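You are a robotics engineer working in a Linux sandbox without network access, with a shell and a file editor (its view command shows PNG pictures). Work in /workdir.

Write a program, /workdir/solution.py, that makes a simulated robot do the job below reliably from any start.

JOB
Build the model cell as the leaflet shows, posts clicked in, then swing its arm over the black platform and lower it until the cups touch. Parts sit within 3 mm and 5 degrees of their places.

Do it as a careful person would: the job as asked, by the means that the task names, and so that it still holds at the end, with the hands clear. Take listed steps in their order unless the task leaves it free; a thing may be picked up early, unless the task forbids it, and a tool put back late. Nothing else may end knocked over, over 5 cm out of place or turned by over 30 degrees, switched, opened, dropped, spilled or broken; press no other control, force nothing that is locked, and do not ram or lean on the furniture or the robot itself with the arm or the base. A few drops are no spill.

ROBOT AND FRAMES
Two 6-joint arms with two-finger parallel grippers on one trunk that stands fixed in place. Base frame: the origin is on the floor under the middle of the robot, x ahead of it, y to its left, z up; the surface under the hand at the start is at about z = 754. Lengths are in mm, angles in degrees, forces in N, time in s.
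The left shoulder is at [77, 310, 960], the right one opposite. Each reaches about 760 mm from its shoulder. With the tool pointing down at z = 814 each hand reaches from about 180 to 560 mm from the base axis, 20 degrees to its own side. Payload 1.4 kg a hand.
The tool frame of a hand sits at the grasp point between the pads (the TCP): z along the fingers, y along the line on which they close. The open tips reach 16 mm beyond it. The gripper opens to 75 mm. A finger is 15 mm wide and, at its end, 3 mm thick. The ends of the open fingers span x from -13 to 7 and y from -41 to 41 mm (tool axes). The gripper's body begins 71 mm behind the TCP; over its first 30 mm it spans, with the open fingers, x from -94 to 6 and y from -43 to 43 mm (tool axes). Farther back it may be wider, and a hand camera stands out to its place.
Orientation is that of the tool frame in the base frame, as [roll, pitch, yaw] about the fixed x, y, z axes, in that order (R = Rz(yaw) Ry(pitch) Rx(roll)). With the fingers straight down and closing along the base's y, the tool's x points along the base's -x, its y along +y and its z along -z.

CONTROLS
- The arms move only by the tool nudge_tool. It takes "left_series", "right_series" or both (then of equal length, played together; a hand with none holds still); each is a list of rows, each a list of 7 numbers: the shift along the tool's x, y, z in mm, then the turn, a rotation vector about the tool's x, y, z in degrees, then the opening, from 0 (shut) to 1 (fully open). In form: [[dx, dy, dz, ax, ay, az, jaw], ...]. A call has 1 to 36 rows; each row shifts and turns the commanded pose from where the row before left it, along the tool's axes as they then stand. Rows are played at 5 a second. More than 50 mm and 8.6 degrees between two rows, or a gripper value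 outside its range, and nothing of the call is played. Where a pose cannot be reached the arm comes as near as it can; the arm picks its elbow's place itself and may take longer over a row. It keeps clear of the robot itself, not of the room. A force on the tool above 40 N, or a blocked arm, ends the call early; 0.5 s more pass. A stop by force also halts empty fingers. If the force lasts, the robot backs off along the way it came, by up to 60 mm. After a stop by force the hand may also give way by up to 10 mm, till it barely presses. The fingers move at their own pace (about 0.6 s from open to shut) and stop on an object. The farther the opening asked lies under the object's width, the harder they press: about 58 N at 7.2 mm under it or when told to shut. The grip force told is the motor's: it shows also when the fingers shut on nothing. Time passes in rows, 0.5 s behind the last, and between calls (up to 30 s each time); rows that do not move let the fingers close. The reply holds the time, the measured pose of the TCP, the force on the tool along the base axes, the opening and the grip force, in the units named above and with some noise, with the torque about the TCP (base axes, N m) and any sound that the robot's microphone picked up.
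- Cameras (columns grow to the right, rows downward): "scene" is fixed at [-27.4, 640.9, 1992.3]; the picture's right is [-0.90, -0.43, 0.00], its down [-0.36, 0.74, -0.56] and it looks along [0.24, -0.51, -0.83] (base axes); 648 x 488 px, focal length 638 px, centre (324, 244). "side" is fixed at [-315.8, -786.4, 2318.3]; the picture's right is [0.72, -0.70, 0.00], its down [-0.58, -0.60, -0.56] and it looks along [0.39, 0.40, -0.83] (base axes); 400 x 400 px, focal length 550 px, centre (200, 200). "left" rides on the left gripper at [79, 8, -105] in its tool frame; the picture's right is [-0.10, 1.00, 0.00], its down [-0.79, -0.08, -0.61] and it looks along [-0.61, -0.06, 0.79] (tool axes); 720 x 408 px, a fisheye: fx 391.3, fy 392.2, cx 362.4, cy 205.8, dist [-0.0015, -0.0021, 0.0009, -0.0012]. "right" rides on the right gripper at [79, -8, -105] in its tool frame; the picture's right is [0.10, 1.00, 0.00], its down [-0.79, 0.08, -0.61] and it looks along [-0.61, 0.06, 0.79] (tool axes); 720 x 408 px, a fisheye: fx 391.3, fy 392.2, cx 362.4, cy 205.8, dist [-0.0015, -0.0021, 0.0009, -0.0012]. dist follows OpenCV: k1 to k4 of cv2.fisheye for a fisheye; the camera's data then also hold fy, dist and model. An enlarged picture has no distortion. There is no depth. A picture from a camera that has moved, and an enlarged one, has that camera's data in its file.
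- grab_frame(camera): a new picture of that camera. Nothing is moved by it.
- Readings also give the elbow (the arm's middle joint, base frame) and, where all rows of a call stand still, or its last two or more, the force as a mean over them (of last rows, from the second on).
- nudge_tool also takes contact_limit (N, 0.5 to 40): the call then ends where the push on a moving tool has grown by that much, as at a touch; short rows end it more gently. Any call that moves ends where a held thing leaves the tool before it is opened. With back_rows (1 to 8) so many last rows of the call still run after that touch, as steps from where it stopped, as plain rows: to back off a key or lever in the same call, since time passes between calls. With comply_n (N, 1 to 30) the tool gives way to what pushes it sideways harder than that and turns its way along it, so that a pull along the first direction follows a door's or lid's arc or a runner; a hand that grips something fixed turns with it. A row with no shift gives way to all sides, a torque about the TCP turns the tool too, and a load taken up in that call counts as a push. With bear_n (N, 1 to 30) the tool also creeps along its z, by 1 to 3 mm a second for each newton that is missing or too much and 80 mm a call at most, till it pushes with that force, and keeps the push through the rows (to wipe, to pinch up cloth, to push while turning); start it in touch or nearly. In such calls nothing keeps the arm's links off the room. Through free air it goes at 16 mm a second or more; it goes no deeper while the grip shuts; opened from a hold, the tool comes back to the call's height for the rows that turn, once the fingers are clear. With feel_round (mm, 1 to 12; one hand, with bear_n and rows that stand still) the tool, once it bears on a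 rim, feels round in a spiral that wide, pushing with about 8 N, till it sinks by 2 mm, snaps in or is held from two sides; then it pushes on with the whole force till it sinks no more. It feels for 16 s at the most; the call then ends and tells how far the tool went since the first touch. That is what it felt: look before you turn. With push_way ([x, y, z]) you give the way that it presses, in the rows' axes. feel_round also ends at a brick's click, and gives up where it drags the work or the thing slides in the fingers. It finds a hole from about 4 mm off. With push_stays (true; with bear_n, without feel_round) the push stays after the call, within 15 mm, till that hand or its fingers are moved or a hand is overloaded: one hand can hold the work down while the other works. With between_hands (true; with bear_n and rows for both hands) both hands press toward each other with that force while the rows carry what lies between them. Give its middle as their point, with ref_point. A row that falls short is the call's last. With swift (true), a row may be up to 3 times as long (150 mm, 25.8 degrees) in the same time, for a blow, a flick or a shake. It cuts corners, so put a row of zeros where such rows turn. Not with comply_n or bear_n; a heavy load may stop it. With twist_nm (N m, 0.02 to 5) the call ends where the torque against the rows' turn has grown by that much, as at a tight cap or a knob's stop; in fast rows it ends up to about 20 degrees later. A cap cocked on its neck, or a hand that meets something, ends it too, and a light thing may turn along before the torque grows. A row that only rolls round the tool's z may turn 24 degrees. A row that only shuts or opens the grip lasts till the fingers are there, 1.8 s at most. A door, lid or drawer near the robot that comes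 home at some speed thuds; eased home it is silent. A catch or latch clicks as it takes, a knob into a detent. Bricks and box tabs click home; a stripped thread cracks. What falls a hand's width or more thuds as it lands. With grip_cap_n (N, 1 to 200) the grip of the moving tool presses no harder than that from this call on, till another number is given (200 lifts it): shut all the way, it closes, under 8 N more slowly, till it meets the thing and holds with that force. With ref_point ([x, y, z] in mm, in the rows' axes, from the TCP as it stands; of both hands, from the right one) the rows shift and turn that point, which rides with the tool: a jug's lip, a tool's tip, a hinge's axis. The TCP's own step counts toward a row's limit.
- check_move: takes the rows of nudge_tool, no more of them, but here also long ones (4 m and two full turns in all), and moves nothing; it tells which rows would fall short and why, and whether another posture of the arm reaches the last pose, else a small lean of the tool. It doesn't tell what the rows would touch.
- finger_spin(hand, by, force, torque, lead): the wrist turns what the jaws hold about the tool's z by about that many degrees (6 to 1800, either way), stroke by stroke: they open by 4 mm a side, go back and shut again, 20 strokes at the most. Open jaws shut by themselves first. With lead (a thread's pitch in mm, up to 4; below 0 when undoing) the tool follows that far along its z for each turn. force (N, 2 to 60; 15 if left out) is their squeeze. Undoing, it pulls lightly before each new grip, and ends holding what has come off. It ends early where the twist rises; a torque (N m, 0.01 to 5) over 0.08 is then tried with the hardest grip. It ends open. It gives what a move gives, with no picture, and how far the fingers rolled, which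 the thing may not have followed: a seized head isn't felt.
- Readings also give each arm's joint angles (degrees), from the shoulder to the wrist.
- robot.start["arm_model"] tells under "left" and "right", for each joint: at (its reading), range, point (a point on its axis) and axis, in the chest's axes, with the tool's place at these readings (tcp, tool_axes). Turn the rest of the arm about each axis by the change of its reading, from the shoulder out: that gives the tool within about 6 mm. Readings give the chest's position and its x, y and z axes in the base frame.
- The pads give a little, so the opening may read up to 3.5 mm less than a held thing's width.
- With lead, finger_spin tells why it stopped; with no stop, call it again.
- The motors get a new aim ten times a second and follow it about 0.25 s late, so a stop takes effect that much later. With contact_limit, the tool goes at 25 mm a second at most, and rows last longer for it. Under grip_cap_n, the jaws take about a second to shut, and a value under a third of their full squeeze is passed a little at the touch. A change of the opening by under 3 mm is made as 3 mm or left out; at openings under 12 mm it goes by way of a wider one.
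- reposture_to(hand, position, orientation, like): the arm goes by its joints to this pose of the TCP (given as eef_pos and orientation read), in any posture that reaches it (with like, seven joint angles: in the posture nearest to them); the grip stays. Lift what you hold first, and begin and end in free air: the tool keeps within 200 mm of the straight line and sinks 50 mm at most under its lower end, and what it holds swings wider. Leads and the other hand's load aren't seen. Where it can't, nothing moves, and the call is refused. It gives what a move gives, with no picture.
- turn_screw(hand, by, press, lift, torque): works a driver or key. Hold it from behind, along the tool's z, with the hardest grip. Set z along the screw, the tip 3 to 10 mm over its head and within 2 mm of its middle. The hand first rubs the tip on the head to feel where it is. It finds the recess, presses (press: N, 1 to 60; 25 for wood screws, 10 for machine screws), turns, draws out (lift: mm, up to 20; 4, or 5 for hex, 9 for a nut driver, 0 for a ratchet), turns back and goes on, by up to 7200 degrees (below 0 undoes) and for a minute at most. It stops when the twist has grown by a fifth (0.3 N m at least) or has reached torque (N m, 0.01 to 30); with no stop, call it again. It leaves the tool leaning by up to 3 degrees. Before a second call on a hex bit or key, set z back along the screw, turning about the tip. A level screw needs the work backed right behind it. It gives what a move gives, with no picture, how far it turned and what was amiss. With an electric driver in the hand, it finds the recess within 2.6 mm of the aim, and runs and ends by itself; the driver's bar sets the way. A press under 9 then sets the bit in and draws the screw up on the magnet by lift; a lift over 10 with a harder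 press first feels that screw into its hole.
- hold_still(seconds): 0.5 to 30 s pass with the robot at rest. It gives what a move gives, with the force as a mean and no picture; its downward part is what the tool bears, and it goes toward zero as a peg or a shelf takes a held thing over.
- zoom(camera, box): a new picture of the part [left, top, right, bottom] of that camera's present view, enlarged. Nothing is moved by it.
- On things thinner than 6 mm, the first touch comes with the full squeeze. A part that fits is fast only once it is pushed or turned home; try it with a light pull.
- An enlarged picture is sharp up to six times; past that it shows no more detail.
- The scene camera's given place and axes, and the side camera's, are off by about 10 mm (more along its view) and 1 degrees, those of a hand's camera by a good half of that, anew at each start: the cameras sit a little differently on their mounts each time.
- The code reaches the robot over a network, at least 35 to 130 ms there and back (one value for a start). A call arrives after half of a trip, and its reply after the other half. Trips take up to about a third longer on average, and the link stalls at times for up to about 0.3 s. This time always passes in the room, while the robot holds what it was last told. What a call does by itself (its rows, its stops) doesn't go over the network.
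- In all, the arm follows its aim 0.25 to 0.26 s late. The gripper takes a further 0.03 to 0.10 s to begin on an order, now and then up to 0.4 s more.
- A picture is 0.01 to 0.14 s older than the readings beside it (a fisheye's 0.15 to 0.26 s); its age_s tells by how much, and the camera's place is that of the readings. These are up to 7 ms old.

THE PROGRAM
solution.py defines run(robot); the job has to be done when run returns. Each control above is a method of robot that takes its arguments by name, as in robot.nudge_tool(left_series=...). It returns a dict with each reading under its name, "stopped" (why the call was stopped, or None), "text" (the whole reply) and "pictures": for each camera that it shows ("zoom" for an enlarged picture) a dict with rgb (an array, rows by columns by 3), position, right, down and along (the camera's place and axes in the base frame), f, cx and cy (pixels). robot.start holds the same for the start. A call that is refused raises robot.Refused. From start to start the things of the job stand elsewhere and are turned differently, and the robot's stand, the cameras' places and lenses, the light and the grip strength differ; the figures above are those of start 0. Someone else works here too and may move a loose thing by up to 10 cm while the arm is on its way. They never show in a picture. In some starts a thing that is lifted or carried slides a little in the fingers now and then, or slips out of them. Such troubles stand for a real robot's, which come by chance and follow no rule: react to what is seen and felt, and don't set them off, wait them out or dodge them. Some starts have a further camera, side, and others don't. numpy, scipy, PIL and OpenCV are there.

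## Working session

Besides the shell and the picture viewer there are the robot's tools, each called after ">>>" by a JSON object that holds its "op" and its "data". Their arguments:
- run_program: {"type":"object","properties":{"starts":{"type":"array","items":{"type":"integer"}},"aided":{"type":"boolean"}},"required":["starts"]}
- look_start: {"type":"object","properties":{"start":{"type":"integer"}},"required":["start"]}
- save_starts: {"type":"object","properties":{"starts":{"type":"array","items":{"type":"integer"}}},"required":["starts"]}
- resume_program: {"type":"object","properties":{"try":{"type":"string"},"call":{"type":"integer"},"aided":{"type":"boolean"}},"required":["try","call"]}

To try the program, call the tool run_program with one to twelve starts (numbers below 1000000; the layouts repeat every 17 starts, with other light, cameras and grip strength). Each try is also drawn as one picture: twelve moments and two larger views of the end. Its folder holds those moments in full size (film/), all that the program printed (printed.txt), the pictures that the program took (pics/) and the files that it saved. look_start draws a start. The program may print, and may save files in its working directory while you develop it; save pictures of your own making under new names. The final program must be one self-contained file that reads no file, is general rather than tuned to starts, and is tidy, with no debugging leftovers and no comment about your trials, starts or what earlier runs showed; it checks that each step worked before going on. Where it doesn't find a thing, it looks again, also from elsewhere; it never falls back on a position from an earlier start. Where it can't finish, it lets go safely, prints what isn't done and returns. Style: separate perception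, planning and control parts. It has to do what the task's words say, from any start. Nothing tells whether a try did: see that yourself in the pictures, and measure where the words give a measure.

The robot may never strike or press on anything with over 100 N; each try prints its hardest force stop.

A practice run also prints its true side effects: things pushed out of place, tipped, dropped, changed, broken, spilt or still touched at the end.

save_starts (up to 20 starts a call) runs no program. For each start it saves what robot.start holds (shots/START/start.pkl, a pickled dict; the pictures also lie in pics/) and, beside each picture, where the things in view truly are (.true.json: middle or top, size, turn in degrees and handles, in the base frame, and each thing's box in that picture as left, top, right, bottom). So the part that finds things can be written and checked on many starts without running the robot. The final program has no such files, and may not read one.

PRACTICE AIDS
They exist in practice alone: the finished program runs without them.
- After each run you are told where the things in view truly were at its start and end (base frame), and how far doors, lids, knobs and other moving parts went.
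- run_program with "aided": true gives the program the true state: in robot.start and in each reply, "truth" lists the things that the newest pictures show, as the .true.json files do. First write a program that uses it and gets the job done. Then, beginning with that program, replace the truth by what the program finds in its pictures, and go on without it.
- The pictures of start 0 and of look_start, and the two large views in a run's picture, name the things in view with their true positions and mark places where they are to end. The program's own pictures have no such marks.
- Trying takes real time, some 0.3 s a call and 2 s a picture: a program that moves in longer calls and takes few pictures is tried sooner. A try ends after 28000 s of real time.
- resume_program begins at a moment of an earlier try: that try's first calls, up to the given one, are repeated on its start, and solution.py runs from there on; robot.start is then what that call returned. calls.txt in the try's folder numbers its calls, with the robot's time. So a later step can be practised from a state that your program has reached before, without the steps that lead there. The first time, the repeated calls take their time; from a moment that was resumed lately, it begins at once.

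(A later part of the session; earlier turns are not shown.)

```bash
cd /workdir && cat src/a_geometry.py src/b_parts.py src/c_vision.py
```

```text
"""Builds the model cell: cheeses on the disc, posts round them, platform in its corners, arm swung and lowered.

Lengths are in mm. Places are given in the cell's frame: its origin lies on the red plate under the
turret's axis, z points up, and the disc lies towards -x and +y. The arms' readings are some degrees
off, so every picture of the plate also calibrates the arm that carries the camera.
"""
import re
from collections import namedtuple
from contextlib import suppress
from copy import copy
from dataclasses import dataclass
from functools import cached_property
from itertools import product

import cv2
import numpy as np
from scipy.sparse.csgraph import dijkstra
from scipy.spatial.transform import Rotation


class Trouble(Exception):
    """A step that cannot be completed."""


# ---------------------------------------------------------------------------------------------
# Geometry
# ---------------------------------------------------------------------------------------------

UP = np.array([0.0, 0.0, 1.0])
DEG = np.pi / 180


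def vec(*values):
    return np.array(values, float)


def norm(v):
    return float(np.linalg.norm(v))


def unit(v):
    return v / np.maximum(np.linalg.norm(v, axis=-1, keepdims=True), 1e-12)


def level(heading):
    """The horizontal unit vector at a heading in degrees."""
    return vec(np.cos(heading * DEG), np.sin(heading * DEG), 0)


def heading_of(v):
    return float(np.arctan2(v[1], v[0]) / DEG)


def wrap(angle, period=360.0):
    return (angle + period / 2) % period - period / 2


def ramp(x, zero, one):
    return np.clip((x - zero) / (one - zero), 0, 1)


def turn(rotation_vector):
    return cv2.Rodrigues(np.asarray(rotation_vector, float))[0]


def turn_vector(rotation):
    return Rotation.from_matrix(rotation).as_rotvec()


def frame(position=(0, 0, 0), rotation=None):
    pose = np.eye(4)
    pose[:3, 3] = position
    if rotation is not None:
        pose[:3, :3] = rotation
    return pose


def upright(position, heading=0.0):
    return frame(position, turn(UP * heading * DEG))


def inverse(pose):
    return frame(-pose[:3, :3].T @ pose[:3, 3], pose[:3, :3].T)


def carry(pose, points):
    return np.asarray(points, float) @ pose[:3, :3].T + pose[:3, 3]


def nudged(pose, step):
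    """The pose turned about its own origin by step[:3] and shifted by step[3:], in the outer axes."""
    return frame(pose[:3, 3] + step[3:], turn(step[:3]) @ pose[:3, :3])


def shifted(pose, shift):
    return frame(pose[:3, 3] + shift, pose[:3, :3])


def step_between(start, end):
    """The step with which nudged() takes start to end."""
    return np.r_[turn_vector(end[:3, :3] @ start[:3, :3].T), end[:3, 3] - start[:3, 3]]


def poses_between(start, end, shift, angle):
    """Poses on the straight way, at most shift mm and angle degrees apart, without the start."""
    step = step_between(start, end)
    count = int(np.ceil(max(norm(step[3:]) / shift, norm(step[:3]) / (angle * DEG), 1e-9)))
    return [nudged(start, step * k / count) for k in range(1, count + 1)]


def hand_pose(point, heading, lean):
    """A tool pose: fingers down, camera looking along the heading, fingertips leaning forward."""
    return frame(point, turn(UP * heading * DEG) @ turn([0, -lean * DEG, 0]) @ np.diag([-1.0, 1.0, -1.0]))


def spread(*sigmas):
    """The information matrix of independent values with these standard deviations."""
    return np.diag(1 / np.array(sigmas, float) ** 2)


def spread_about(point, axes, turns, shifts):
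    """The information on a step of nudged() for a body that turns about a point (from its origin) and shifts along axes."""
    slopes = np.kron(np.eye(2), axes)
    slopes[3:, :3] = np.cross(axes.T, -point).T
    return np.linalg.inv(slopes @ np.diag(np.r_[np.multiply(turns, DEG), shifts] ** 2) @ slopes.T)


# A box with these half sizes, grown all round by the radius.
Solid = namedtuple("Solid", "pose half radius")


def rod(start, end, radius):
    along = unit(end - start)
    across = np.linalg.svd(along[None])[2][1]
    axes = np.stack([across, np.cross(along, across), along], 1)
    return Solid(frame((start + end) / 2, axes), vec(0, 0, norm(end - start) / 2), radius)


def block(xs, ys, zs, radius=0.0):
    """A box with these bounds, its edges rounded by the radius."""
    low, high = np.array([xs, ys, zs], float).T
    return Solid(frame((low + high) / 2), (high - low) / 2 - radius, radius)


def placed_at(pose, solids):
    return [solid._replace(pose=pose @ solid.pose) for solid in solids]


class Obstacles:
    """Some solids, for asking what they are near to and what they hide."""

    def __init__(self, solids):
        inverses = np.array([inverse(solid.pose) for solid in solids])
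        self.rotations, self.shifts = inverses[:, :3, :3].reshape(-1, 3).T, inverses[:, :3, 3]
        self.halves = np.array([solid.half for solid in solids])
        self.radii = np.array([solid.radius for solid in solids])

    def local(self, points):
        return (points @ self.rotations).reshape(len(points), len(self.radii), 3) + self.shifts

    def gap(self, spheres):
        """The least distance to any of these spheres, given as rows of x, y, z and radius."""
        beyond = np.abs(self.local(spheres[:, :3])) - self.halves
        outside = np.maximum(beyond, 0)
        distances = np.sqrt(np.einsum("ijk,ijk->ij", outside, outside)) + np.minimum(beyond.max(-1), 0)
        return float((distances - self.radii - spheres[:, 3:]).min())

    def hide(self, points, eye):
        """Which of the points cannot be seen from the eye."""
        starts = self.local(points + 1.5 * unit(eye - points))
        ways = self.local(eye[None]) - starts + 1e-9
        bounds = np.sign(ways) * (self.halves + self.radii[:, None])
        enter, leave = ((-bounds - starts) / ways).max(-1), ((bounds - starts) / ways).min(-1)
        return np.any((enter < leave) & (enter < 1) & (leave > 0), 1)


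# ---------------------------------------------------------------------------------------------
# The kit's and the hand's dimensions
# ---------------------------------------------------------------------------------------------

TABLE_Z = -14.0
PLATE = (-154.8, 65.0, -194.8, 184.8)
FOOT_HALF, FOOT_Z = 44.9, 4.0
DISC, DISC_RADIUS = vec(-75, 120, 0), 26.0
HOLE_HEADINGS, HOLE_CIRCLE, HOLE_RADIUS = (0, 120, 240), 33.2, 4.3
HOLES = [DISC + HOLE_CIRCLE * level(heading) for heading in HOLE_HEADINGS]
NEST_HEADING = -127.9
NEST = 150 * level(NEST_HEADING)

CHEESE_HEIGHT, CHEESE_RADIUS, CHEESE_FACE_RADIUS = 30.0, 25.5, 22.8
POST_RADIUS, POST_HEIGHT, POST_CAP, PEG_LENGTH = 5.85, 117.0, 19.4, 10.0
PLATFORM_SIZE = vec(96, 54, 18)
LEAFLET_HALF, LEAFLET_SLOPE = 210.0, (vec(0, 0, TABLE_Z), vec(134, 0, 251))

# The model arm's setting is its swing and its rise in degrees, both counted from where it is to end.
# Its joints are given in its own axes (outward, sideways, up) as the leaflet's first picture shows it.
SWING, RISE = 0, 1
FIRST_SETTING = vec(70, 35)
SHOULDER, ELBOW, WRIST, CUPS = vec(14, 0, 64), vec(4.1, 0, 196.6), vec(120.4, 0, 148.3), vec(151.5, 0, 103.8)
SIDEWAYS, FOREARM = vec(0, 1, 0), unit(WRIST - ELBOW)

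JAW_SPAN = 75.0
FINGER_REACH = 16.0
# One finger as its camera sees it, in the tool's axes with y counted from its pad: tip, outer and inner edge.
FINGER_TIP = [vec(5.3, 0, 15.4), vec(6.7, 1.2, 13.5)]
FINGER_OUTER = [vec(5.9, 3.2, 13.9), vec(6.2, 7.5, -12.1), vec(8.6, 22.7, -55.3)]
FINGER_INNER = [FINGER_TIP[0], vec(-5.5, 0.1, 15.7), vec(-18.9, 0.2, 1), vec(-46, 1.8, -30.4), vec(-62.1, 3.8, -43)]


def ring(radius, height, count=72):
    angles = np.linspace(0, 2 * np.pi, count, endpoint=False)
    return np.c_[radius * np.cos(angles), radius * np.sin(angles), np.full(count, height)]


def box_corners(xs, ys, zs):
    return np.array(list(product(xs, ys, zs)), float)


CHEESE_BODY = np.vstack([
    ring(CHEESE_RADIUS - (CHEESE_RADIUS - CHEESE_FACE_RADIUS) * s * s, s * CHEESE_HEIGHT / 2)
    for s in np.linspace(-1, 1, 9)])
# A post that lies has its own axes: z up, x from the cap to the peg, the origin where it is gripped.
LYING = frame((104, 0, 0), turn([0, -90 * DEG, 0]))
POST_BODY = np.vstack([ring(POST_RADIUS, 0), ring(POST_RADIUS, POST_HEIGHT)])
PLATFORM_BODIES = [box_corners((-48, 48), (-27, 27), (3.5, 9))] + [
    box_corners((x - 8, x + 8), (-27, 27), (-9, 3.5)) for x in (-40, 0, 40)]


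def ground_under(places):
    x, y = places[..., 0], places[..., 1]
    return np.where((PLATE[0] < x) & (x < PLATE[1]) & (PLATE[2] < y) & (y < PLATE[3]), 0.0, TABLE_Z)


def cone(start, end, first_radius, last_radius):
    pose, (_, _, half), _ = rod(start, end, 0)
    return carry(pose, np.vstack([ring(first_radius, -half, 36), ring(last_radius, half, 36)]))


MODEL_LINKS = [cone(SHOULDER, ELBOW, 12.7, 11.8), cone(ELBOW, WRIST, 12.5, 8.5),
               cone(WRIST - 9.7 * SIDEWAYS, WRIST + 9.7 * SIDEWAYS, 13.2, 13.2)]
MODEL_CUPS = [cone(CUPS + y * SIDEWAYS + vec(-2.8, 0, 3.9), CUPS + y * SIDEWAYS, 6.6, 6.6) for y in (-19, 19)]


def model_pose(setting):
    """The pose of the model arm's own axes."""
    hinge = frame(SHOULDER, turn(SIDEWAYS * (FIRST_SETTING[RISE] - setting[RISE]) * DEG)) @ frame(-SHOULDER)
    return upright((0, 0, 0), NEST_HEADING + setting[SWING]) @ hinge


def model_setting(point, place):
    """The setting at which a point in the model arm's plane is at this place."""
    rise = np.arctan2(place[2] - SHOULDER[2], norm(place[:2]) - SHOULDER[0]) - np.arctan2(*(point - SHOULDER)[::-2])
    return vec(wrap(heading_of(place) - NEST_HEADING), FIRST_SETTING[RISE] + rise / DEG)


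def model_solids(setting):
    """The room that the model takes; its forearm comes last."""
    on_turret = [block((-34, 34), (-34, 34), (0, 45), 15), rod(SHOULDER - 14 * SIDEWAYS, SHOULDER + 22 * SIDEWAYS, 25),
                 block((-58, -10), (-28, 28), (40, 98), 5)]
    bar = CUPS + vec(-8, 0, 12)
    on_arm = [rod(SHOULDER, ELBOW, 15), rod(ELBOW - 8 * SIDEWAYS, ELBOW + 8 * SIDEWAYS, 23),
              rod(ELBOW - 28 * FOREARM, ELBOW + 22 * FOREARM, 19), rod(WRIST, (WRIST + CUPS) / 2, 9),
              rod(bar - 20 * SIDEWAYS, bar + 20 * SIDEWAYS, 20), rod(WRIST - 6 * SIDEWAYS, WRIST + 6 * SIDEWAYS, 15),
              rod(ELBOW, WRIST, 12)]
    return placed_at(model_pose((setting[SWING], FIRST_SETTING[RISE])), on_turret) + placed_at(model_pose(setting), on_arm)


def leaflet_solid(pose):
    foot, top = LEAFLET_SLOPE
    slope = unit(top - foot)
    sheet = block((0, norm(top - foot)), (-LEAFLET_HALF, LEAFLET_HALF), (-40, 0))
    return placed_at(pose @ frame(foot, np.stack([slope, vec(0, 1, 0), np.cross(slope, (0, 1, 0))], 1)), [sheet])[0]


GROUND = [block((-1500, 1500), (-1500, 1500), (-300, TABLE_Z)), block(PLATE[:2], PLATE[2:], (-100, 0))]
RACK = block((-20, 20), (-30, 30), (-40, 0))
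# The beam and the pole of the robot's stand, from the middle of its chest.
STAND = [block((-130, 168), (-430, 430), (-167, -107)), rod(vec(-60, 0, -110), vec(-60, 0, 800), 45)]


def arm_solids(posture):
    """A whole arm, as an obstacle for the other."""
    tool, _, points = posture
    return [rod(points[0], points[2], 55), rod(points[2], points[3], 65), rod(points[4], carry(tool, (-40, 0, -40)), 70),
            rod(carry(tool, (0, 0, -120)), carry(tool, (87, 0, -115)), 26)]


def hand_spheres(width):
    """The hand with its fingers this far apart, as rows of x, y, z and radius in the tool's axes."""
    finger = [(x, thick / 2, z, thick / 2) for z, thick, xs in (
        (13, 5, (4, -4)), (2, 7, (3, -8, -19)), (-12, 9, (2, -15, -32)), (-25, 14, (0, -20, -45)),
        (-40, 19, (-2, -25, -50, -70)), (-55, 24, (-5, -30, -55, -85)), (-70, 24, (-5, -35))) for x in xs]
    spheres = [(x, sign * (y + width / 2), z, radius) for x, y, z, radius in finger for sign in (1, -1)]
    spheres += [(x, y, -86, 17) for x in (-10, -44, -78) for y in (-28, 0, 28)]
    spheres += [(x, y, -77, 8) for x in (0, -88) for y in (-37, 37)]
    spheres += [(-44, 0, z, 31) for z in (-115, -145, -175, -205)] + [(-82, 0, -108, 17)]
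    spheres += [(87, 0, -115, 26), (55, 0, -121, 11), (30, 0, -124, 11), (5, 0, -127, 11)]
    return np.array(spheres, float)


# ---------------------------------------------------------------------------------------------
# Perception: pictures, colours and the fitting of outlines
# ---------------------------------------------------------------------------------------------

GAMMA = 2.0


class Colours:
    """Soft colour classes of an array of RGB values, judged against the table's colour in the same picture."""

    def __init__(self, rgb, table):
        self.rgb = rgb
        logs = np.log((rgb + 4) / (table + 4))
        self.warm = logs[..., 0] - logs[..., 1]
        self.golden = logs[..., 1] - logs[..., 2]
        self.light = rgb.max(-1) / table.max()

    @cached_property
    def red(self):
        return ramp(self.warm - 0.5 * np.maximum(self.golden + 0.14, 0), 0.37, 0.57) * ramp(self.light, 0.15, 0.25)

    @cached_property
    def yellow(self):
        return ramp(self.golden, 0.15, 0.25) * ramp(self.warm, 0.7, 0.55) * ramp(self.light, 0.2, 0.3)

    @cached_property
    def black(self):
        tint = 0.2 * ramp(self.light, 0.45, 0.3)
        return ramp(self.light, 0.75, 0.55) * ramp(self.warm - tint, 0.5, 0.35) * ramp(self.golden - tint, 0.25, 0.15)

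    @cached_property
    def white(self):
        return ramp(self.light, 0.6, 0.8) * ramp(abs(self.warm), 0.25, 0.15) * ramp(self.golden, -0.035, -0.065)

    @cached_property
    def bare(self):
        return ramp(self.light, 0.45, 0.6) * ramp(abs(self.warm), 0.25, 0.15) * ramp(abs(self.golden - 0.05), 0.115, 0.085)

    @cached_property
    def empty(self):
        return np.maximum(self.bare, self.red)


def red_inside(inner, outer):
    return inner.red * (1 - outer.red) * (1 - outer.yellow)


def red_top(inner, outer):
    return inner.red * ramp(outer.warm, 0.25, 0.45) * ramp(outer.rgb[..., 0] / (inner.rgb[..., 0] + 1), 0.9, 0.8)


def dark_on_table(inner, outer):
    return (1 - outer.red) * (1 - outer.yellow) * ramp(inner.rgb[..., 1] / (outer.rgb[..., 1] + 1), 0.8, 0.6)


def dark_on_red(inner, outer):
    return outer.red * ramp(inner.rgb[..., 0] / (outer.rgb[..., 0] + 1), 0.75, 0.6) * (1 - inner.yellow)


def yellow_inside(inner, outer):
    return inner.yellow * (1 - outer.yellow)


def white_inside(inner, outer):
    return (1 - inner.red) * (1 - inner.yellow) * (1 - outer.white) * ramp(inner.rgb[..., 2] / (outer.rgb[..., 2] + 1), 1.1, 1.3)


def black_inside(inner, outer):
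    return inner.black * ramp(inner.light / (outer.light + 0.01), 0.85, 0.65)


def grey_inside(inner, outer):
    return ramp(inner.golden, -0.08, -0.14) * (1 - inner.red) * ramp(inner.light, 0.2, 0.3) * ramp(inner.light, 1.5, 1.2)


class View:
    """A picture with its lens and the camera's pose in the cell's frame."""

    def __init__(self, picture):
        self.linear = cv2.GaussianBlur((picture["rgb"].astype(np.float32) / 255) ** GAMMA, (0, 0), 0.6)
        self.rgb = 255 * self.linear ** (1 / GAMMA)
        self.size = vec(*self.rgb.shape[1::-1])
        self.focal = vec(picture["f"], picture.get("fy", picture["f"]))
        self.centre = vec(picture["cx"], picture["cy"])
        self.fisheye = picture["dist"] if picture.get("model") == "fisheye" else None
        u, _, vt = np.linalg.svd(np.stack([picture["right"], picture["down"], picture["along"]], 1))
        self.told_pose = frame(picture["position"], u @ vt)
        self.pose = self.told_pose
        self.hidden = np.zeros(self.rgb.shape[:2], np.uint8)

    @cached_property
    def table(self):
        """The table's colour."""
        sample = Colours(self.rgb[::4, ::4], np.full(3, 255.0))
        beige = (sample.golden > 0.05) & (sample.golden < 0.32) & (abs(sample.warm) < 0.25) & (sample.light > 0.3)
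        return np.median(sample.rgb[beige], 0) if beige.mean() > 0.03 else vec(150, 142, 123)

    @cached_property
    def colours(self):
        return Colours(self.rgb, self.table)

    def pixels(self, points):
        """Where points given in the camera's axes show."""
        if self.fisheye is None:
            scale = 1 / np.maximum(points[..., 2], 1e-3)
        else:
            radius = np.hypot(points[..., 0], points[..., 1]) + 1e-9
            angle = np.minimum(np.arctan2(radius, points[..., 2]), 1.5)
            scale = angle * np.polyval([*self.fisheye[::-1], 1], angle * angle) / radius
        return points[..., :2] * scale[..., None] * self.focal + self.centre

    def project(self, points):
        return self.pixels(carry(inverse(self.pose), points))

    def hide(self, points):
        """Leaves out the part of the picture that a convex body covers."""
        rim = np.round(np.clip(self.project(points), -3000, 3000)).astype(np.int32)
        cv2.fillConvexPoly(self.hidden, cv2.convexHull(rim), 1)

    def shows(self, pixels, margin=3):
        inside = np.all((pixels > margin) & (pixels < self.size - margin), -1)
        column, row = np.moveaxis(np.clip(pixels, 0, self.size - 1).astype(int), -1, 0)
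        return inside & (self.hidden[row, column] == 0)

    def sample(self, image, pixels):
        """Values of an image of this view's size at an array of pixels, rows by columns by 2."""
        pixels = (pixels - 0.5).astype(np.float32)
        return cv2.remap(image, pixels[..., 0], pixels[..., 1], cv2.INTER_LINEAR, borderMode=cv2.BORDER_REPLICATE)


# Points on an outline, the outline's direction there, a direction out of the body, and the colours expected.
Edge = namedtuple("Edge", "points along outward cue")
Fit = namedtuple("Fit", "x information share count")


def straight_edge(start, end, outward, cue, spacing):
    count = max(int(norm(end - start) / spacing), 1)
    points = start + (np.arange(count)[:, None] + 0.5) / count * (end - start)
    return Edge(points, np.tile(unit(end - start), (count, 1)), np.tile(outward, (count, 1)), cue)


def round_edge(middle, radius, cue, count):
    outward = ring(1, 0, count)
    return Edge(middle + radius * outward, np.cross(UP, outward), outward, cue)


def part_of(edge, keep):
    return Edge(edge.points[keep], edge.along[keep], edge.outward[keep], edge.cue)


def silhouette(bodies, cue, eye, spacing=1.5):
    """The outline of some convex bodies (arrays of corners) as seen from the eye."""
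    forward = unit(np.vstack(bodies).mean(0) - eye)
    across = np.linalg.svd(forward[None])[2][1:]

    def flat(points):
        return (1000 * ((points - eye) @ across.T) / ((points - eye) @ forward)[:, None]).astype(np.float32)

    hulls = [body[cv2.convexHull(flat(body), returnPoints=False)[:, 0]] for body in bodies]
    edges = []
    for hull in hulls:
        steps = np.roll(hull, -1, 0) - hull
        ends = np.cumsum(np.linalg.norm(steps, axis=1))
        marks = np.arange(spacing / 2, ends[-1], spacing)
        side = np.searchsorted(ends, marks)
        along = unit(steps[side])
        points = hull[side] + steps[side] - (ends[side] - marks)[:, None] * along
        outward = unit(np.cross(along, points - eye))
        outward *= np.sign(np.sum(outward * (points - hull.mean(0)), 1))[:, None]
        free = np.ones(len(points), bool)
        for other in (flat(h) for h in hulls if h is not hull):
            free &= [cv2.pointPolygonTest(other, tuple(p), False) < 0 for p in flat(points + 0.5 * outward).tolist()]
        edges.append(part_of(Edge(points, along, outward, cue), free))
    return edges


def match_edge(view, edge, to_camera, reach):
    """Looks up to reach pixels to both sides of an edge's points for the step in colour that it should show.

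    Returns the points that were found, their pixels and normals, and how many were looked for.
    """
    local = carry(to_camera, edge.points)
    pixels = view.pixels(local)
    seen = view.shows(pixels, 4) & (local[:, 2] > 20)
    edge, pixels = part_of(edge, seen), pixels[seen]
    if not len(pixels):
        return edge.points, pixels, pixels, 0
    along = unit(view.pixels(carry(to_camera, edge.points + 0.1 * edge.along)) - pixels)
    normal = along[:, ::-1] * (1, -1)
    normal *= np.sign(np.sum(normal * (view.pixels(carry(to_camera, edge.points + 0.1 * edge.outward)) - pixels), 1))[:, None]
    offsets = np.arange(-reach - 3, reach + 3.01, 0.5)
    line = pixels[:, None] + offsets[:, None] * normal[:, None]
    linear = sum(view.sample(view.linear, line + k * along[:, None]) for k in (-1, 0, 1)) / 3
    profile = 255 * linear ** (1 / GAMMA)
    inner, outer = (Colours(part, view.table) for part in (profile[:, 2:-10], profile[:, 10:-2]))
    jump = np.linalg.norm(linear[:, 8:-4] - linear[:, 4:-8], axis=-1) / (view.table.max() / 255) ** GAMMA
    score = edge.cue(inner, outer) * np.sqrt(jump) * view.shows(line[:, 6:-6], 2)
    best = np.argmax(score * (1 - 0.6 * (offsets[6:-6] / reach) ** 2), 1)
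    rows = np.arange(len(best))
    window = linear[rows[:, None], best[:, None] + np.arange(1, 12)]
    change = unit(window[:, 7] - window[:, 3])
    slope = np.sum(np.diff(window, axis=1) * change[:, None], -1)
    weight = np.maximum(slope - 0.35 * slope[:, 3:7].max(1, keepdims=True), 1e-9)
    offset = offsets[best + 6] + weight @ (np.arange(-4.5, 5) * 0.5) / weight.sum(1)
    found = score[rows, best] > 0.13
    return edge.points[found], (pixels + offset[:, None] * normal)[found], normal[found], len(pixels)


def fit_outline(views, outline, placed, prior, reaches, start=None, noise=1.0):
    """Finds the values x for which a body's outline lies best on the views' edges.

    placed(x, view) is the body's pose in the camera's axes, outline(eye) its edges as seen from
    a point in its own axes, and prior the information with which x is held to zero.
    """
    x = np.zeros(len(prior)) if start is None else np.array(start, float)
    deltas = np.minimum(1e-3 / np.sqrt(np.diag(prior)), 1e-2)
    for reach in reaches:
        matches, sought = [], 0
        for view in views:
            to_camera = placed(x, view)
            found = [match_edge(view, edge, to_camera, reach) for edge in outline(inverse(to_camera)[:3, 3])]
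            matches.append((view, *(np.concatenate([f[k] for f in found]) for k in range(3))))
            sought += sum(f[3] for f in found)

        def misses(values):
            return np.concatenate([np.sum((view.pixels(carry(placed(values, view), points)) - pixels) * normals, 1)
                                   for view, points, pixels, normals in matches])

        miss = misses(x)
        slopes = np.stack([(misses(x + step) - miss) / delta for step, delta in zip(np.diag(deltas), deltas)], 1)
        step = np.zeros_like(x)
        for scale in np.geomspace(reach / 2, max(reach / 8, 0.5), 8):
            weights = 1 / (1 + ((miss + slopes @ step) / scale) ** 2) ** 1.5 / max(noise, scale) ** 2
            information = slopes.T @ (slopes * weights[:, None])
            step = -np.linalg.solve(information + prior, slopes.T @ (weights * miss) + prior @ x)
        x = x + step
    count = int(np.sum(abs(misses(x)) < 1.2))
    return Fit(x, information, count / max(sought, 1), count)


def rectangle_sides(x0, x1, y0, y1, eye):
    """Each side as start, end, outward direction, and how far outside it the eye is for its height."""
    corners = [vec(x0, y0, 0), vec(x1, y0, 0), vec(x1, y1, 0), vec(x0, y1, 0)]
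    for start, end in zip(corners, corners[1:] + corners[:1]):
        along = unit(end - start)
        outward = np.cross(along, UP)
        yield start + 4 * along, end - 4 * along, outward, (eye - start) @ outward / eye[2]


def plate_outline(eye, obstacles):
    """What shows of the plate's edges, the turret's black foot, the disc and the holes."""
    edges = []
    for start, end, outward, slant in rectangle_sides(*PLATE, eye):
        if slant < 0:
            edges.append(straight_edge(start, end, outward, red_inside, 5))
        elif slant > 0.2:
            edges.append(straight_edge(start, end, outward, red_top, 7))
            edges.append(straight_edge(start + TABLE_Z * UP, end + TABLE_Z * UP, outward, dark_on_table, 7))
    for start, end, outward, slant in rectangle_sides(-FOOT_HALF, FOOT_HALF, -FOOT_HALF, FOOT_HALF, eye):
        height = UP * (FOOT_Z if slant < 0 else 0)
        edges.append(straight_edge(start + height, end + height, outward, dark_on_red, 3))
    edges.append(round_edge(DISC, DISC_RADIUS, dark_on_red, 48))
    edges += [round_edge(hole, HOLE_RADIUS, dark_on_red, 12) for hole in HOLES]
    return [part_of(edge, ~obstacles.hide(edge.points, eye)) for edge in edges]


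def cheese_outline(eye):
    return silhouette([CHEESE_BODY], yellow_inside, eye)


def post_outline(eye):
    """The black rod's sides and foot, and its border with the white cap."""
    rim, = silhouette([POST_BODY], black_inside, eye, 0.6)
    heights = rim.points[:, 2]
    sides = (heights < POST_HEIGHT - POST_CAP - 8) & (np.arange(len(heights)) % 4 == 0)
    cap = round_edge((POST_HEIGHT - POST_CAP) * UP, POST_RADIUS, white_inside, 48)
    cap = part_of(cap, cap.outward @ unit(eye * (1, 1, 0)) > 0.6)
    return [part_of(rim, sides | (heights < 0.1)), cap._replace(outward=0 * cap.outward - UP)]


def lying_post_outline(eye):
    axes = LYING[:3, :3].T
    return [Edge(carry(LYING, points), along @ axes, outward @ axes, cue)
            for points, along, outward, cue in post_outline(carry(inverse(LYING), eye))]


def platform_outline(eye):
    return silhouette(PLATFORM_BODIES, black_inside, eye)


def model_outline(eye):
    """The plain stretches of the model's upper arm and forearm, the end of its wrist, and its cups."""
    upper, fore, wrist = (silhouette([link], grey_inside, eye)[0] for link in MODEL_LINKS)
    return [part_of(upper, abs(upper.points[:, 2] - 130) < 35), part_of(fore, abs(fore.points[:, 0] - 70) < 30),
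            part_of(wrist, wrist.points[:, 0] > 118), *silhouette(MODEL_CUPS, red_inside, eye)]


def finger_outline(width):
    """The edges of both fingers, in the tool's axes."""
    lines = [(FINGER_TIP, UP, 0.6), (FINGER_OUTER, vec(0, 1, 0), 2), (FINGER_INNER, vec(0, -1, 0), 2)]
    edges = []
    for (line, outward, spacing), mirror in product(lines, (vec(1, 1, 1), vec(1, -1, 1))):
        corners = (np.array(line) + vec(0, width / 2, 0)) * mirror
        for start, end in zip(corners, corners[1:]):
            trim = 0.1 * (end - start)
            edges.append(straight_edge(start + trim, end - trim, outward * mirror, black_inside, spacing))
    return edges


def find_mount(view, told_mount):
    """The camera's true pose on the hand, from the open fingers in its picture, or None."""
    edges = finger_outline(JAW_SPAN)
    fits = [fit_outline([view], lambda eye: edges, lambda x, _: inverse(nudged(told_mount, x)),
                        spread(0.007, 0.007, 0.007, 6, 6, 6), (36, 24, 12, 6, 3, 3), np.r_[0, 0, 0, shift])
            for shift in (vec(0, 0, 0), 10 * told_mount[:3, 2], -10 * told_mount[:3, 2], vec(0, 8, 0), vec(0, -8, 0))]
    best = max(fits, key=lambda fit: fit.count)
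    return nudged(told_mount, best.x) if best.share > 0.55 else None


def hide_hand(view, mount, width):
    """Marks the pixels that the hand itself covers."""
    finger = np.array([*FINGER_TIP, *FINGER_OUTER, vec(9, 25, -72), *FINGER_INNER[1:], vec(-95, 4, -50), vec(-95, 25, -72)])
    finger += vec(0, width / 2, 0)
    pad = np.array([*FINGER_TIP, *FINGER_OUTER[:2], *FINGER_INNER[1:3]]) + vec(0, width / 2, 0)
    blade = finger[[3, 4, 5, 7, 8, 9, 10, 11]]
    rail = box_corners((-94, 9), (-62, 62), (-95, -62))
    for body in (pad, blade, pad * (1, -1, 1), blade * (1, -1, 1), rail):
        lines = np.concatenate([np.linspace(a, b, 8) for a, b in product(body, body)])
        local = carry(inverse(mount), lines)
        flat = (local[:, :2] / np.maximum(local[:, 2:], 5)).astype(np.float32)
        hull = local[cv2.convexHull(flat, returnPoints=False)[:, 0]]
        rim = np.concatenate([np.linspace(a, b, 12) for a, b in zip(hull, np.roll(hull, -1, 0))])
        cv2.fillPoly(view.hidden, [np.round(np.clip(view.pixels(rim), -3000, 3000)).astype(np.int32)], 1)
    grow = 2 * int(view.focal[0] / 130) + 1
    view.hidden = cv2.dilate(view.hidden, np.ones((grow, grow), np.uint8))
```

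```bash
cd /workdir && cat src/d_finding.py src/e_kinematics.py
```

```text
# ---------------------------------------------------------------------------------------------
# Perception: finding the things
# ---------------------------------------------------------------------------------------------

class Floor:
    """A grid of places on the table and the plate, on which pictures vote for where a thing is."""

    def __init__(self, middle, half_x, half_y, step=4.0):
        self.step = step
        xs, ys = (np.arange(-half, half + 1, step) for half in (half_x, half_y))
        self.places = np.stack(np.meshgrid(xs + middle[0], ys + middle[1], [0.0], indexing="ij"), -1)[:, :, 0]
        self.slices = {}

    def grounded(self):
        """The same grid, with heights counted from what is underfoot and not from the plate's top."""
        floor = copy(self)
        floor.places, floor.slices = self.places + ground_under(self.places)[..., None] * UP, {}
        return floor

    def share(self, view, colour, points, heading=0.0):
        """For each place, what share of these level points of a thing there shows in this colour."""
        key = (id(view), colour, points[0, 2])
        if key not in self.slices:
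            pixels = view.project(self.places + points[0, 2] * UP)
            self.slices[key] = view.sample(getattr(view.colours, colour).astype(np.float32), pixels) * view.shows(pixels)
        cells = np.round(carry(upright((0, 0, 0), heading), points)[:, :2] / self.step).astype(int)
        reach = np.abs(cells).max()
        kernel = np.zeros((2 * reach + 1, 2 * reach + 1), np.float32)
        np.add.at(kernel, tuple((cells + reach).T), 1 / len(cells))
        return cv2.filter2D(self.slices[key], -1, kernel, borderType=cv2.BORDER_CONSTANT)

    def best(self, votes, least, apart=50, headings=(0,), count=1, height=0.0):
        """The poses with the most votes, best first; votes(heading) gives them for each place."""
        scores = np.stack([votes(heading) for heading in headings])
        poses = []
        while len(poses) < count and scores.max() > least:
            k, row, column = np.unravel_index(scores.argmax(), scores.shape)
            poses.append(upright(self.places[row, column] + height * UP, headings[k]))
            scores[:, np.linalg.norm(self.places - self.places[row, column], axis=-1) < apart] = -np.inf
        return poses


def patch(xs, ys, height, spacing=4.0):
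    """Level points that fill a rectangle."""
    return box_corners(*(np.arange(low, high + 0.1, spacing) for low, high in (xs, ys)), [height])


def border(xs, ys, height):
    """Level points round a rectangle."""
    points = patch(xs, ys, height)
    return points[np.any((points == points.min(0)) | (points == points.max(0)), 1, where=[True, True, False])]


def spot_plate(views, floor, headings):
    """Roughly where the red plate lies, with its black foot and disc."""
    x0, x1, y0, y1 = PLATE
    red = border((x0 + 12, x1 - 12), (y0 + 12, y1 - 12), 0)
    around = border((x0 - 24, x1 + 24), (y0 - 24, y1 + 24), 0)
    marks = np.vstack([DISC + ring(14, 0, 24), patch((-32, 32), (-32, 32), 0, 16)])

    def votes(heading):
        return sum(floor.share(view, "red", red, heading)
                   * (floor.share(view, "bare", around, heading) + 0.5 - 0.5 * floor.share(view, "red", marks, heading))
                   for view in views)

    return floor.best(votes, 0.1, headings=headings)


def spot_cheeses(views, floor, count):
    """Places where a cheese may lie."""
    floor, height = floor.grounded(), CHEESE_HEIGHT / 2
    inside, around = np.vstack([ring(r, height, r) for r in (8, 16, 22)]), ring(44, height)
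    votes = sum(floor.share(view, "yellow", inside) * (floor.share(view, "empty", around) + 0.2)
                - 0.7 * floor.share(view, "empty", inside) for view in views)
    return floor.best(lambda _: votes, 0.3, 45, count=count, height=height)


def spot_platforms(views, floor, count):
    """Poses in which the platform may lie."""
    floor, top = floor.grounded(), PLATFORM_SIZE[2]
    inside, around = patch((-44, 44), (-24, 24), top), border((-60, 60), (-40, 40), top - 5)

    def votes(heading):
        return sum((floor.share(view, "black", inside, heading) * floor.share(view, "empty", around, heading)) ** 2
                   - 0.5 * floor.share(view, "empty", inside, heading) for view in views)

    return floor.best(votes, 0.25, 70, np.arange(0, 180, 10), count, top / 2)


def spot_lying_posts(views, floor, count):
    """Poses in which a post may lie: a black rod, with a cap at one end and a red peg at the other."""
    floor = floor.grounded()
    rod, cap, peg = (patch(xs, (0, 0), POST_RADIUS) for xs in ((12, 100), (-10, 2), (108, 112)))
    sides = [rod + vec(0, y, 0) for y in (-16, 16)]

    def votes(heading):
        total = 0
        for view in views:
            def share(colour, points):
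                return floor.share(view, colour, points, heading)

            thin = share("black", rod) - np.maximum(*(share("black", side) for side in sides))
            ends = share("white", cap) - share("red", cap) + share("red", peg) - share("black", cap) - share("black", peg)
            total += np.maximum(thin, 0) ** 2 * (1 + 0.25 * ends) - 0.3 * share("empty", rod)
        return total

    return floor.best(votes, 0.4, 60, np.arange(0, 360, 6), count, POST_RADIUS)


def spot_posts(views, floor, count):
    """Places of upright posts: black rods under white caps."""
    def votes_of(view):
        heights = np.arange(15, POST_HEIGHT - POST_CAP, 15)
        rod = np.mean([floor.share(view, "black", ring(2, z, 8)) - floor.share(view, "black", ring(16, z, 16))
                       for z in heights], 0)
        cap = floor.share(view, "white", ring(2, POST_HEIGHT - POST_CAP / 2, 8))
        return np.maximum(rod, 0) * (0.3 + cap)

    votes = sum(cv2.dilate(votes_of(view), np.ones((3, 3))) + votes_of(view) for view in views)
    return floor.best(lambda _: votes, 0.5, 25, count=count)


def spot_leaflet(views, floor):
    """The middle of the leaflet's lower edge, with x pointing the way that it leans."""
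    half = LEAFLET_HALF
    face = [patch((x, x), (-half + 10, half - 10), z) for x, _, z in np.linspace(*LEAFLET_SLOPE, 30)[[1, 10, 19, 28]]]
    ends = [box_corners([row[0, 0]], (-half - 12, half + 12), [row[0, 2]]) for row in face]
    before = patch((-20, -8), (-half, half), TABLE_Z)

    def votes(heading):
        return sum(np.mean([floor.share(view, "white", row, heading) - floor.share(view, "bare", row, heading)
                            - 0.3 * floor.share(view, "white", end, heading) for row, end in zip(face, ends)], 0)
                   + 0.5 * (floor.share(view, "bare", before, heading) - floor.share(view, "white", before, heading))
                   for view in views)

    return floor.best(votes, 0.3, headings=np.arange(-40, 41, 4))


@dataclass(eq=False)
class Kind:
    """A kind of part: how it is found, what room it takes and how it is gripped."""
    name: str
    count: int
    spot: callable
    outline: callable
    corners: np.ndarray
    solid: Solid
    spheres: np.ndarray
    period: float  # it looks the same after a turn by this angle
    width: float
    opening: float
    hold: float  # the height of the pads' middle in its own axes
    depth: float  # how far the fingertips reach below that
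    lift: float
    play: tuple  # how far it may turn and shift between the pads, in its own axes


CHEESE = Kind("cheese", 3, spot_cheeses, cheese_outline, CHEESE_BODY, block((-25, 25), (-25, 25), (-15, 15), 9),
              np.c_[ring(11, 0, 6), np.full(6, 15)], 15, 2 * CHEESE_RADIUS, JAW_SPAN, 0, 12, 50,
              ((0.5, 0.3, 0.1), (3, 0.7, 3)))
POST = Kind("post", 3, spot_posts, post_outline, POST_BODY,
            block((-6, 6), (-6, 6), (-PEG_LENGTH, POST_HEIGHT), 5), np.array([(0, 0, z, 6) for z in range(-4, 100, 10)]),
            15, 2 * POST_RADIUS, 32, POST_HEIGHT - 10, 12, 40, ((0.7, 3, 0.1), (0.8, 0.8, 2.5)))
LYING_POST = Kind("lying post", 0, spot_lying_posts, lying_post_outline, carry(LYING, POST_BODY),
                  placed_at(LYING, [POST.solid])[0], np.c_[carry(LYING, POST.spheres[:, :3]), POST.spheres[:, 3]],
                  180, POST.width, POST.opening, 0, 5, 135, POST.play)
PLATFORM = Kind("platform", 1, spot_platforms, platform_outline, np.vstack(PLATFORM_BODIES),
                block((-48, 48), (-27, 27), (-9, 9)),
                np.c_[box_corners((-41, -14, 14, 41), (-20, 0, 20), [0]), np.full(12, 9)], 180, 54, JAW_SPAN, 3, 9, 50,
                ((0.5, 1.5, 0.7), (2, 0.8, 2)))


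@dataclass(eq=False)
class Thing:
    kind: Kind
    pose: np.ndarray
    built: bool = False

    @property
    def place(self):
        return self.pose[:3, 3]


def locate_camera(view, expected, covariance, obstacles):
    """Sets the view's pose by the plate and returns the fit, or None where too little of the plate is found."""
    blur = view.focal[0] * np.sqrt(covariance[:3, :3].trace() + covariance[3:, 3:].trace() / expected[2, 3] ** 2)
    view.pose = expected
    starts = [np.zeros(6)]
    if blur > 12:
        starts += [step_between(expected, inverse(plate) @ expected)
                   for plate in spot_plate([view], Floor((0, 0), 330, 380), np.arange(-12, 13, 3))]
    reaches = [reach for reach in (30, 20, 12) if reach < 2 * blur] + [8, 5, 3, 3]
    fits = [fit_outline([view], lambda eye: plate_outline(eye, obstacles), lambda x, _: inverse(nudged(expected, x)),
                        np.linalg.inv(2 * covariance), reaches, start) for start in starts]
    fit = max(fits, key=lambda fit: fit.count)
    if fit.count < (100 if blur > 12 else 20) or fit.share < 0.4:
        return None
    view.pose = nudged(expected, fit.x)
    return fit


def measure(views, kind, guess, prior, obstacles, starts=(np.zeros(6),), noise=1.0):
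    """Fits a part's outline near a guess of its pose; returns the pose and the fit."""
    def outline(eye):
        return [part_of(edge, ~obstacles.hide(carry(guess, edge.points), carry(guess, eye))) for edge in kind.outline(eye)]

    pixels = max(view.focal[0] / norm(view.pose[:3, 3] - guess[:3, 3]) for view in views)
    widest = np.clip(2.5 * pixels * np.sqrt(np.linalg.inv(prior)[3:, 3:].diagonal().max()), 6, 40)
    reaches = [*np.geomspace(widest, 4, 4).round(), 3]
    fits = [fit_outline(views, outline, lambda x, view: inverse(view.pose) @ nudged(guess, x), prior, reaches, start, noise)
            for start in starts]
    fit = max(fits, key=lambda fit: fit.count)
    return nudged(guess, fit.x), fit


def measure_resting(views, thing, obstacles, wide):
    """Where a part now rests, or None; a wide search also tries the likeliest spot around it."""
    kind = thing.kind
    spin = 0.1 if kind.period == 180 else 1e-3
    guesses = [thing.pose] + [pose for pose in (kind.spot(views, Floor(thing.place, 160, 160), 2) if wide else ())
                              if norm((pose[:3, 3] - thing.place)[:2]) < (20 if kind is POST else 45)]
    pose, fit = max((measure(views, kind, guess, spread(1e-3, 1e-3, spin, 5, 5, 1), obstacles) for guess in guesses),
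                    key=lambda pair: pair[1].count)
    if fit.share < 0.85 and kind is not POST:
        starts = [np.r_[0, 0, 0, share * unit(views[0].pose[:3, 3] - pose[:3, 3])] for share in (0, 15, 35, 70)]
        askew = measure(views, kind, pose, spread(0.12, 0.12, spin, 10, 10, 15), obstacles, starts)
        if askew[1].share > max(fit.share + 0.15, 0.65):
            pose, fit = askew
    return pose if fit.share > 0.55 and fit.count > 20 else None


def measure_held(view, kind, guess, obstacles):
    """Where a part sits between the pads, which may have let it slide or turn, or None."""
    pivot, axes = kind.hold * guess[:3, 2], guess[:3, :3]
    pose, fit = measure([view], kind, guess, spread_about(pivot, axes, *kind.play), obstacles)
    turns = [angle * DEG * axes[:, 1] for angle in (0, 8, -8, 18, -18, 30, -30)]
    slid = measure([view], kind, guess, spread_about(pivot, axes, (0.7, 12, 0.7), (6, 0.8, 6)), obstacles,
                   [np.r_[turned, pivot - turn(turned) @ pivot] for turned in turns])
    if slid[1].count > 1.2 * fit.count + 5:
        pose, fit = slid
    return pose if fit.share > 0.3 else None


def measure_model(views, guesses, sigma):
    """The model arm's setting that fits best near one of the guesses, or None."""
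    def fit_near(guess):
        fit = fit_outline(views, model_outline, lambda x, view: inverse(view.pose) @ model_pose(guess + x),
                          spread(sigma, sigma), (20, 12, 7, 4, 3))
        return fit._replace(x=guess + fit.x)

    fit = max(map(fit_near, guesses), key=lambda fit: fit.count)
    return fit.x if fit.share > 0.35 and fit.count > 30 else None


class Bench:
    """What is known of the things on the table and of the arms above it."""

    def __init__(self):
        self.things = []
        self.fixtures = []
        self.mistaken = []
        self.setting = FIRST_SETTING
        self.arms = []

    def solids(self, arm, but=None, model=None):
        """All that is in an arm's way or sight, but for one thing; the model's solids may be given."""
        parts = [placed_at(thing.pose, [thing.kind.solid])[0] for thing in self.things if thing is not but]
        robot = [solid for other in self.arms if other is not arm for solid in arm_solids(other.posture)]
        robot += placed_at(arm.calibration.base @ arm.chest, STAND)
        return parts + self.fixtures + robot + (model or model_solids(self.setting))

    def loose(self, *kinds):
        return [thing for thing in self.things if thing.kind in kinds and not thing.built]

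    def built(self, kind):
        return [thing for thing in self.things if thing.kind is kind and thing.built]

    def take_stock(self, views):
        """Forgets loose parts where the views show nothing, and adds those that they show instead."""
        def gone(thing):
            points = carry(thing.pose, thing.kind.spheres[:, :3])
            return any(np.mean(view.sample(view.colours.empty, pixels[None]) * view.shows(pixels)) > 0.8
                       for view, pixels in ((view, view.project(points)) for view in views))

        self.things = [thing for thing in self.things if thing.built or not gone(thing)]
        floor = Floor((0, 0), 380, 680)
        for view in views:
            view.hide(box_corners((-FOOT_HALF, FOOT_HALF), (-FOOT_HALF, FOOT_HALF), (0, FOOT_Z)))
            for thing in self.things:
                if thing.built:
                    view.hide(carry(thing.pose, thing.kind.corners))
        for kind, alike in ((CHEESE, [CHEESE]), (POST, [POST, LYING_POST]), (PLATFORM, [PLATFORM]), (LYING_POST, [POST, LYING_POST])):
            known = [thing for thing in self.things if thing.kind in alike]
            wanted = alike[0].count - len(known) - sum(arm.load is not None and arm.load.kind in alike for arm in self.arms)
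            taken = [thing.place for thing in self.things + self.mistaken if thing.kind is kind]
            for pose in kind.spot(views, floor, kind.count + 3) if wanted > 0 else ():
                if wanted and all(norm((pose[:3, 3] - place)[:2]) > 35 for place in taken):
                    self.things.append(Thing(kind, pose))
                    wanted -= 1


# ---------------------------------------------------------------------------------------------
# The arms: kinematics, and their calibration from pictures of the plate
# ---------------------------------------------------------------------------------------------

Posture = namedtuple("Posture", "tool axes points")


class Chain:
    """An arm's six joints in the robot's base frame, with angles in radians."""

    def __init__(self, model, chest):
        joints = [k for k, (low, high) in enumerate(model["range"]) if high > low]
        self.home = np.array(model["at"])[joints] * DEG
        self.limits = np.array(model["range"])[joints].T * DEG
        self.axes = unit(np.array(model["axis"], float)[joints])
        self.points = np.array(model["point"])[joints] + chest
        u, _, vt = np.linalg.svd(np.array(model["tool_axes"]).T)
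        self.tool = frame(np.array(model["tcp"]) + chest, u @ vt)

    def posture(self, angles):
        rotation, shift, axes, points = np.eye(3), np.zeros(3), [], []
        for axis, point, angle in zip(self.axes, self.points, angles - self.home):
            axes.append(rotation @ axis)
            points.append(rotation @ point + shift)
            rotation = rotation @ turn(axis * angle)
            shift = points[-1] - rotation @ point
        return Posture(frame(shift, rotation) @ self.tool, np.array(axes), np.array(points))

    def solve(self, tool, near):
        """The angles, found from a posture near them, that give this tool pose, or None."""
        angles = np.array(near, float)
        scale = vec(200, 200, 200, 1, 1, 1)
        for _ in range(25):
            posture = self.posture(angles)
            miss = step_between(posture.tool, tool) * scale
            if norm(miss) < 0.01:
                return angles
            slopes = joint_slopes(posture.axes, posture.points, posture.tool[:3, 3]) * scale[:, None]
            step = np.linalg.solve(slopes.T @ slopes + 4 * np.eye(6), slopes.T @ miss)
            angles = np.clip(angles + step * min(1, 0.5 / norm(step)), self.limits[0] - 0.2, self.limits[1] + 0.2)
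        return None


def joint_slopes(axes, points, origin):
    """How a frame at the origin turns and shifts for each joint's turn, 6 by 6."""
    return np.vstack([axes.T, np.cross(axes, origin - points).T])


class Calibration:
    """Tells where the tool truly is in the cell's frame, from the angles that the motors read.

    Its values are the pose of the arm's foot, each joint's zero, the sag of three joints under the
    arm's weight, and a last correction of the tool.
    """

    SIGMAS = np.r_[[0.8 * DEG] * 3, [15] * 3, [2.5 * DEG] * 6, [0.3 * DEG] * 3, [0.3 * DEG] * 3, [0.7] * 3]
    PLAY = np.diag(np.r_[[0.12 * DEG] * 3, [0.6] * 3] ** 2)

    def __init__(self, chain, base, mount):
        self.chain, self.first_base, self.mount = chain, base, mount
        self.values = np.zeros(len(self.SIGMAS))
        self.covariance = np.diag(self.SIGMAS ** 2)
        self.sightings = []

    @property
    def base(self):
        foot = frame(self.chain.points[0])
        return nudged(self.first_base @ foot, self.values[:6]) @ inverse(foot)

    def loads(self, angles):
        """The torques of the arm's weight on the shoulder, the elbow and the wrist, in N m."""
        tool, axes, points = self.chain.posture(angles)
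        middles = np.array([points[1:3].mean(0), points[2:4].mean(0), carry(tool, (-40, 0, -140))])
        moments = np.cross(middles[None] - points[1:4, None], -UP) * vec(0.012, 0.010, 0.015)[:, None]
        return np.sum(axes[1:4] * np.sum(moments * np.triu(np.ones((3, 3)))[..., None], 1), 1)

    def bend(self, angles):
        return self.values[6:12] + np.r_[0, self.values[12:15] * self.loads(angles), 0, 0]

    def posture(self, angles):
        """The true posture in the cell's frame."""
        tool, axes, points = self.chain.posture(angles + self.bend(angles))
        base = self.base
        return Posture(base @ tool @ nudged(np.eye(4), self.values[15:]), axes @ base[:3, :3].T, carry(base, points))

    def solve(self, tool, near):
        """The angles that the motors read when the tool truly has this pose, or None."""
        true = self.chain.solve(inverse(self.base) @ tool @ inverse(nudged(np.eye(4), self.values[15:])), near)
        return None if true is None else true - self.bend(true - self.bend(true))

    def camera(self, angles):
        """The camera's pose, and its slopes with respect to the values."""
        tool, axes, points = self.posture(angles)
        pose = tool @ self.mount
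        joints = joint_slopes(axes, points, pose[:3, 3])
        foot, hand = (np.hstack([joint_slopes(rotation.T, origin, pose[:3, 3]), np.vstack([np.zeros((3, 3)), rotation])])
                      for rotation, origin in ((np.eye(3), points[0]), (tool[:3, :3], tool[:3, 3])))
        return pose, np.hstack([foot, joints, joints[:, 1:4] * self.loads(angles), hand])

    def expected_camera(self, angles):
        """The camera's pose and its covariance."""
        pose, slopes = self.camera(angles)
        return pose, slopes @ self.covariance @ slopes.T + self.PLAY

    def learn(self, angles, camera, information):
        """Takes in a camera pose that was seen; it replaces an earlier one from much the same posture."""
        weight = np.linalg.solve(np.eye(6) + information @ self.PLAY, information)
        self.sightings = [s for s in self.sightings if np.abs(s[0] - angles).max() > 3 * DEG] + [(angles, camera, weight)]
        for _ in range(3 if len(self.sightings) < 4 else 1):
            normal, pull = np.diag(self.SIGMAS ** -2), -self.values / self.SIGMAS ** 2
            for at, seen, weight in self.sightings:
                pose, slopes = self.camera(at)
                normal += slopes.T @ weight @ slopes
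                pull += slopes.T @ weight @ step_between(pose, seen)
            self.covariance = np.linalg.inv(normal)
            self.values = self.values + self.covariance @ pull
```

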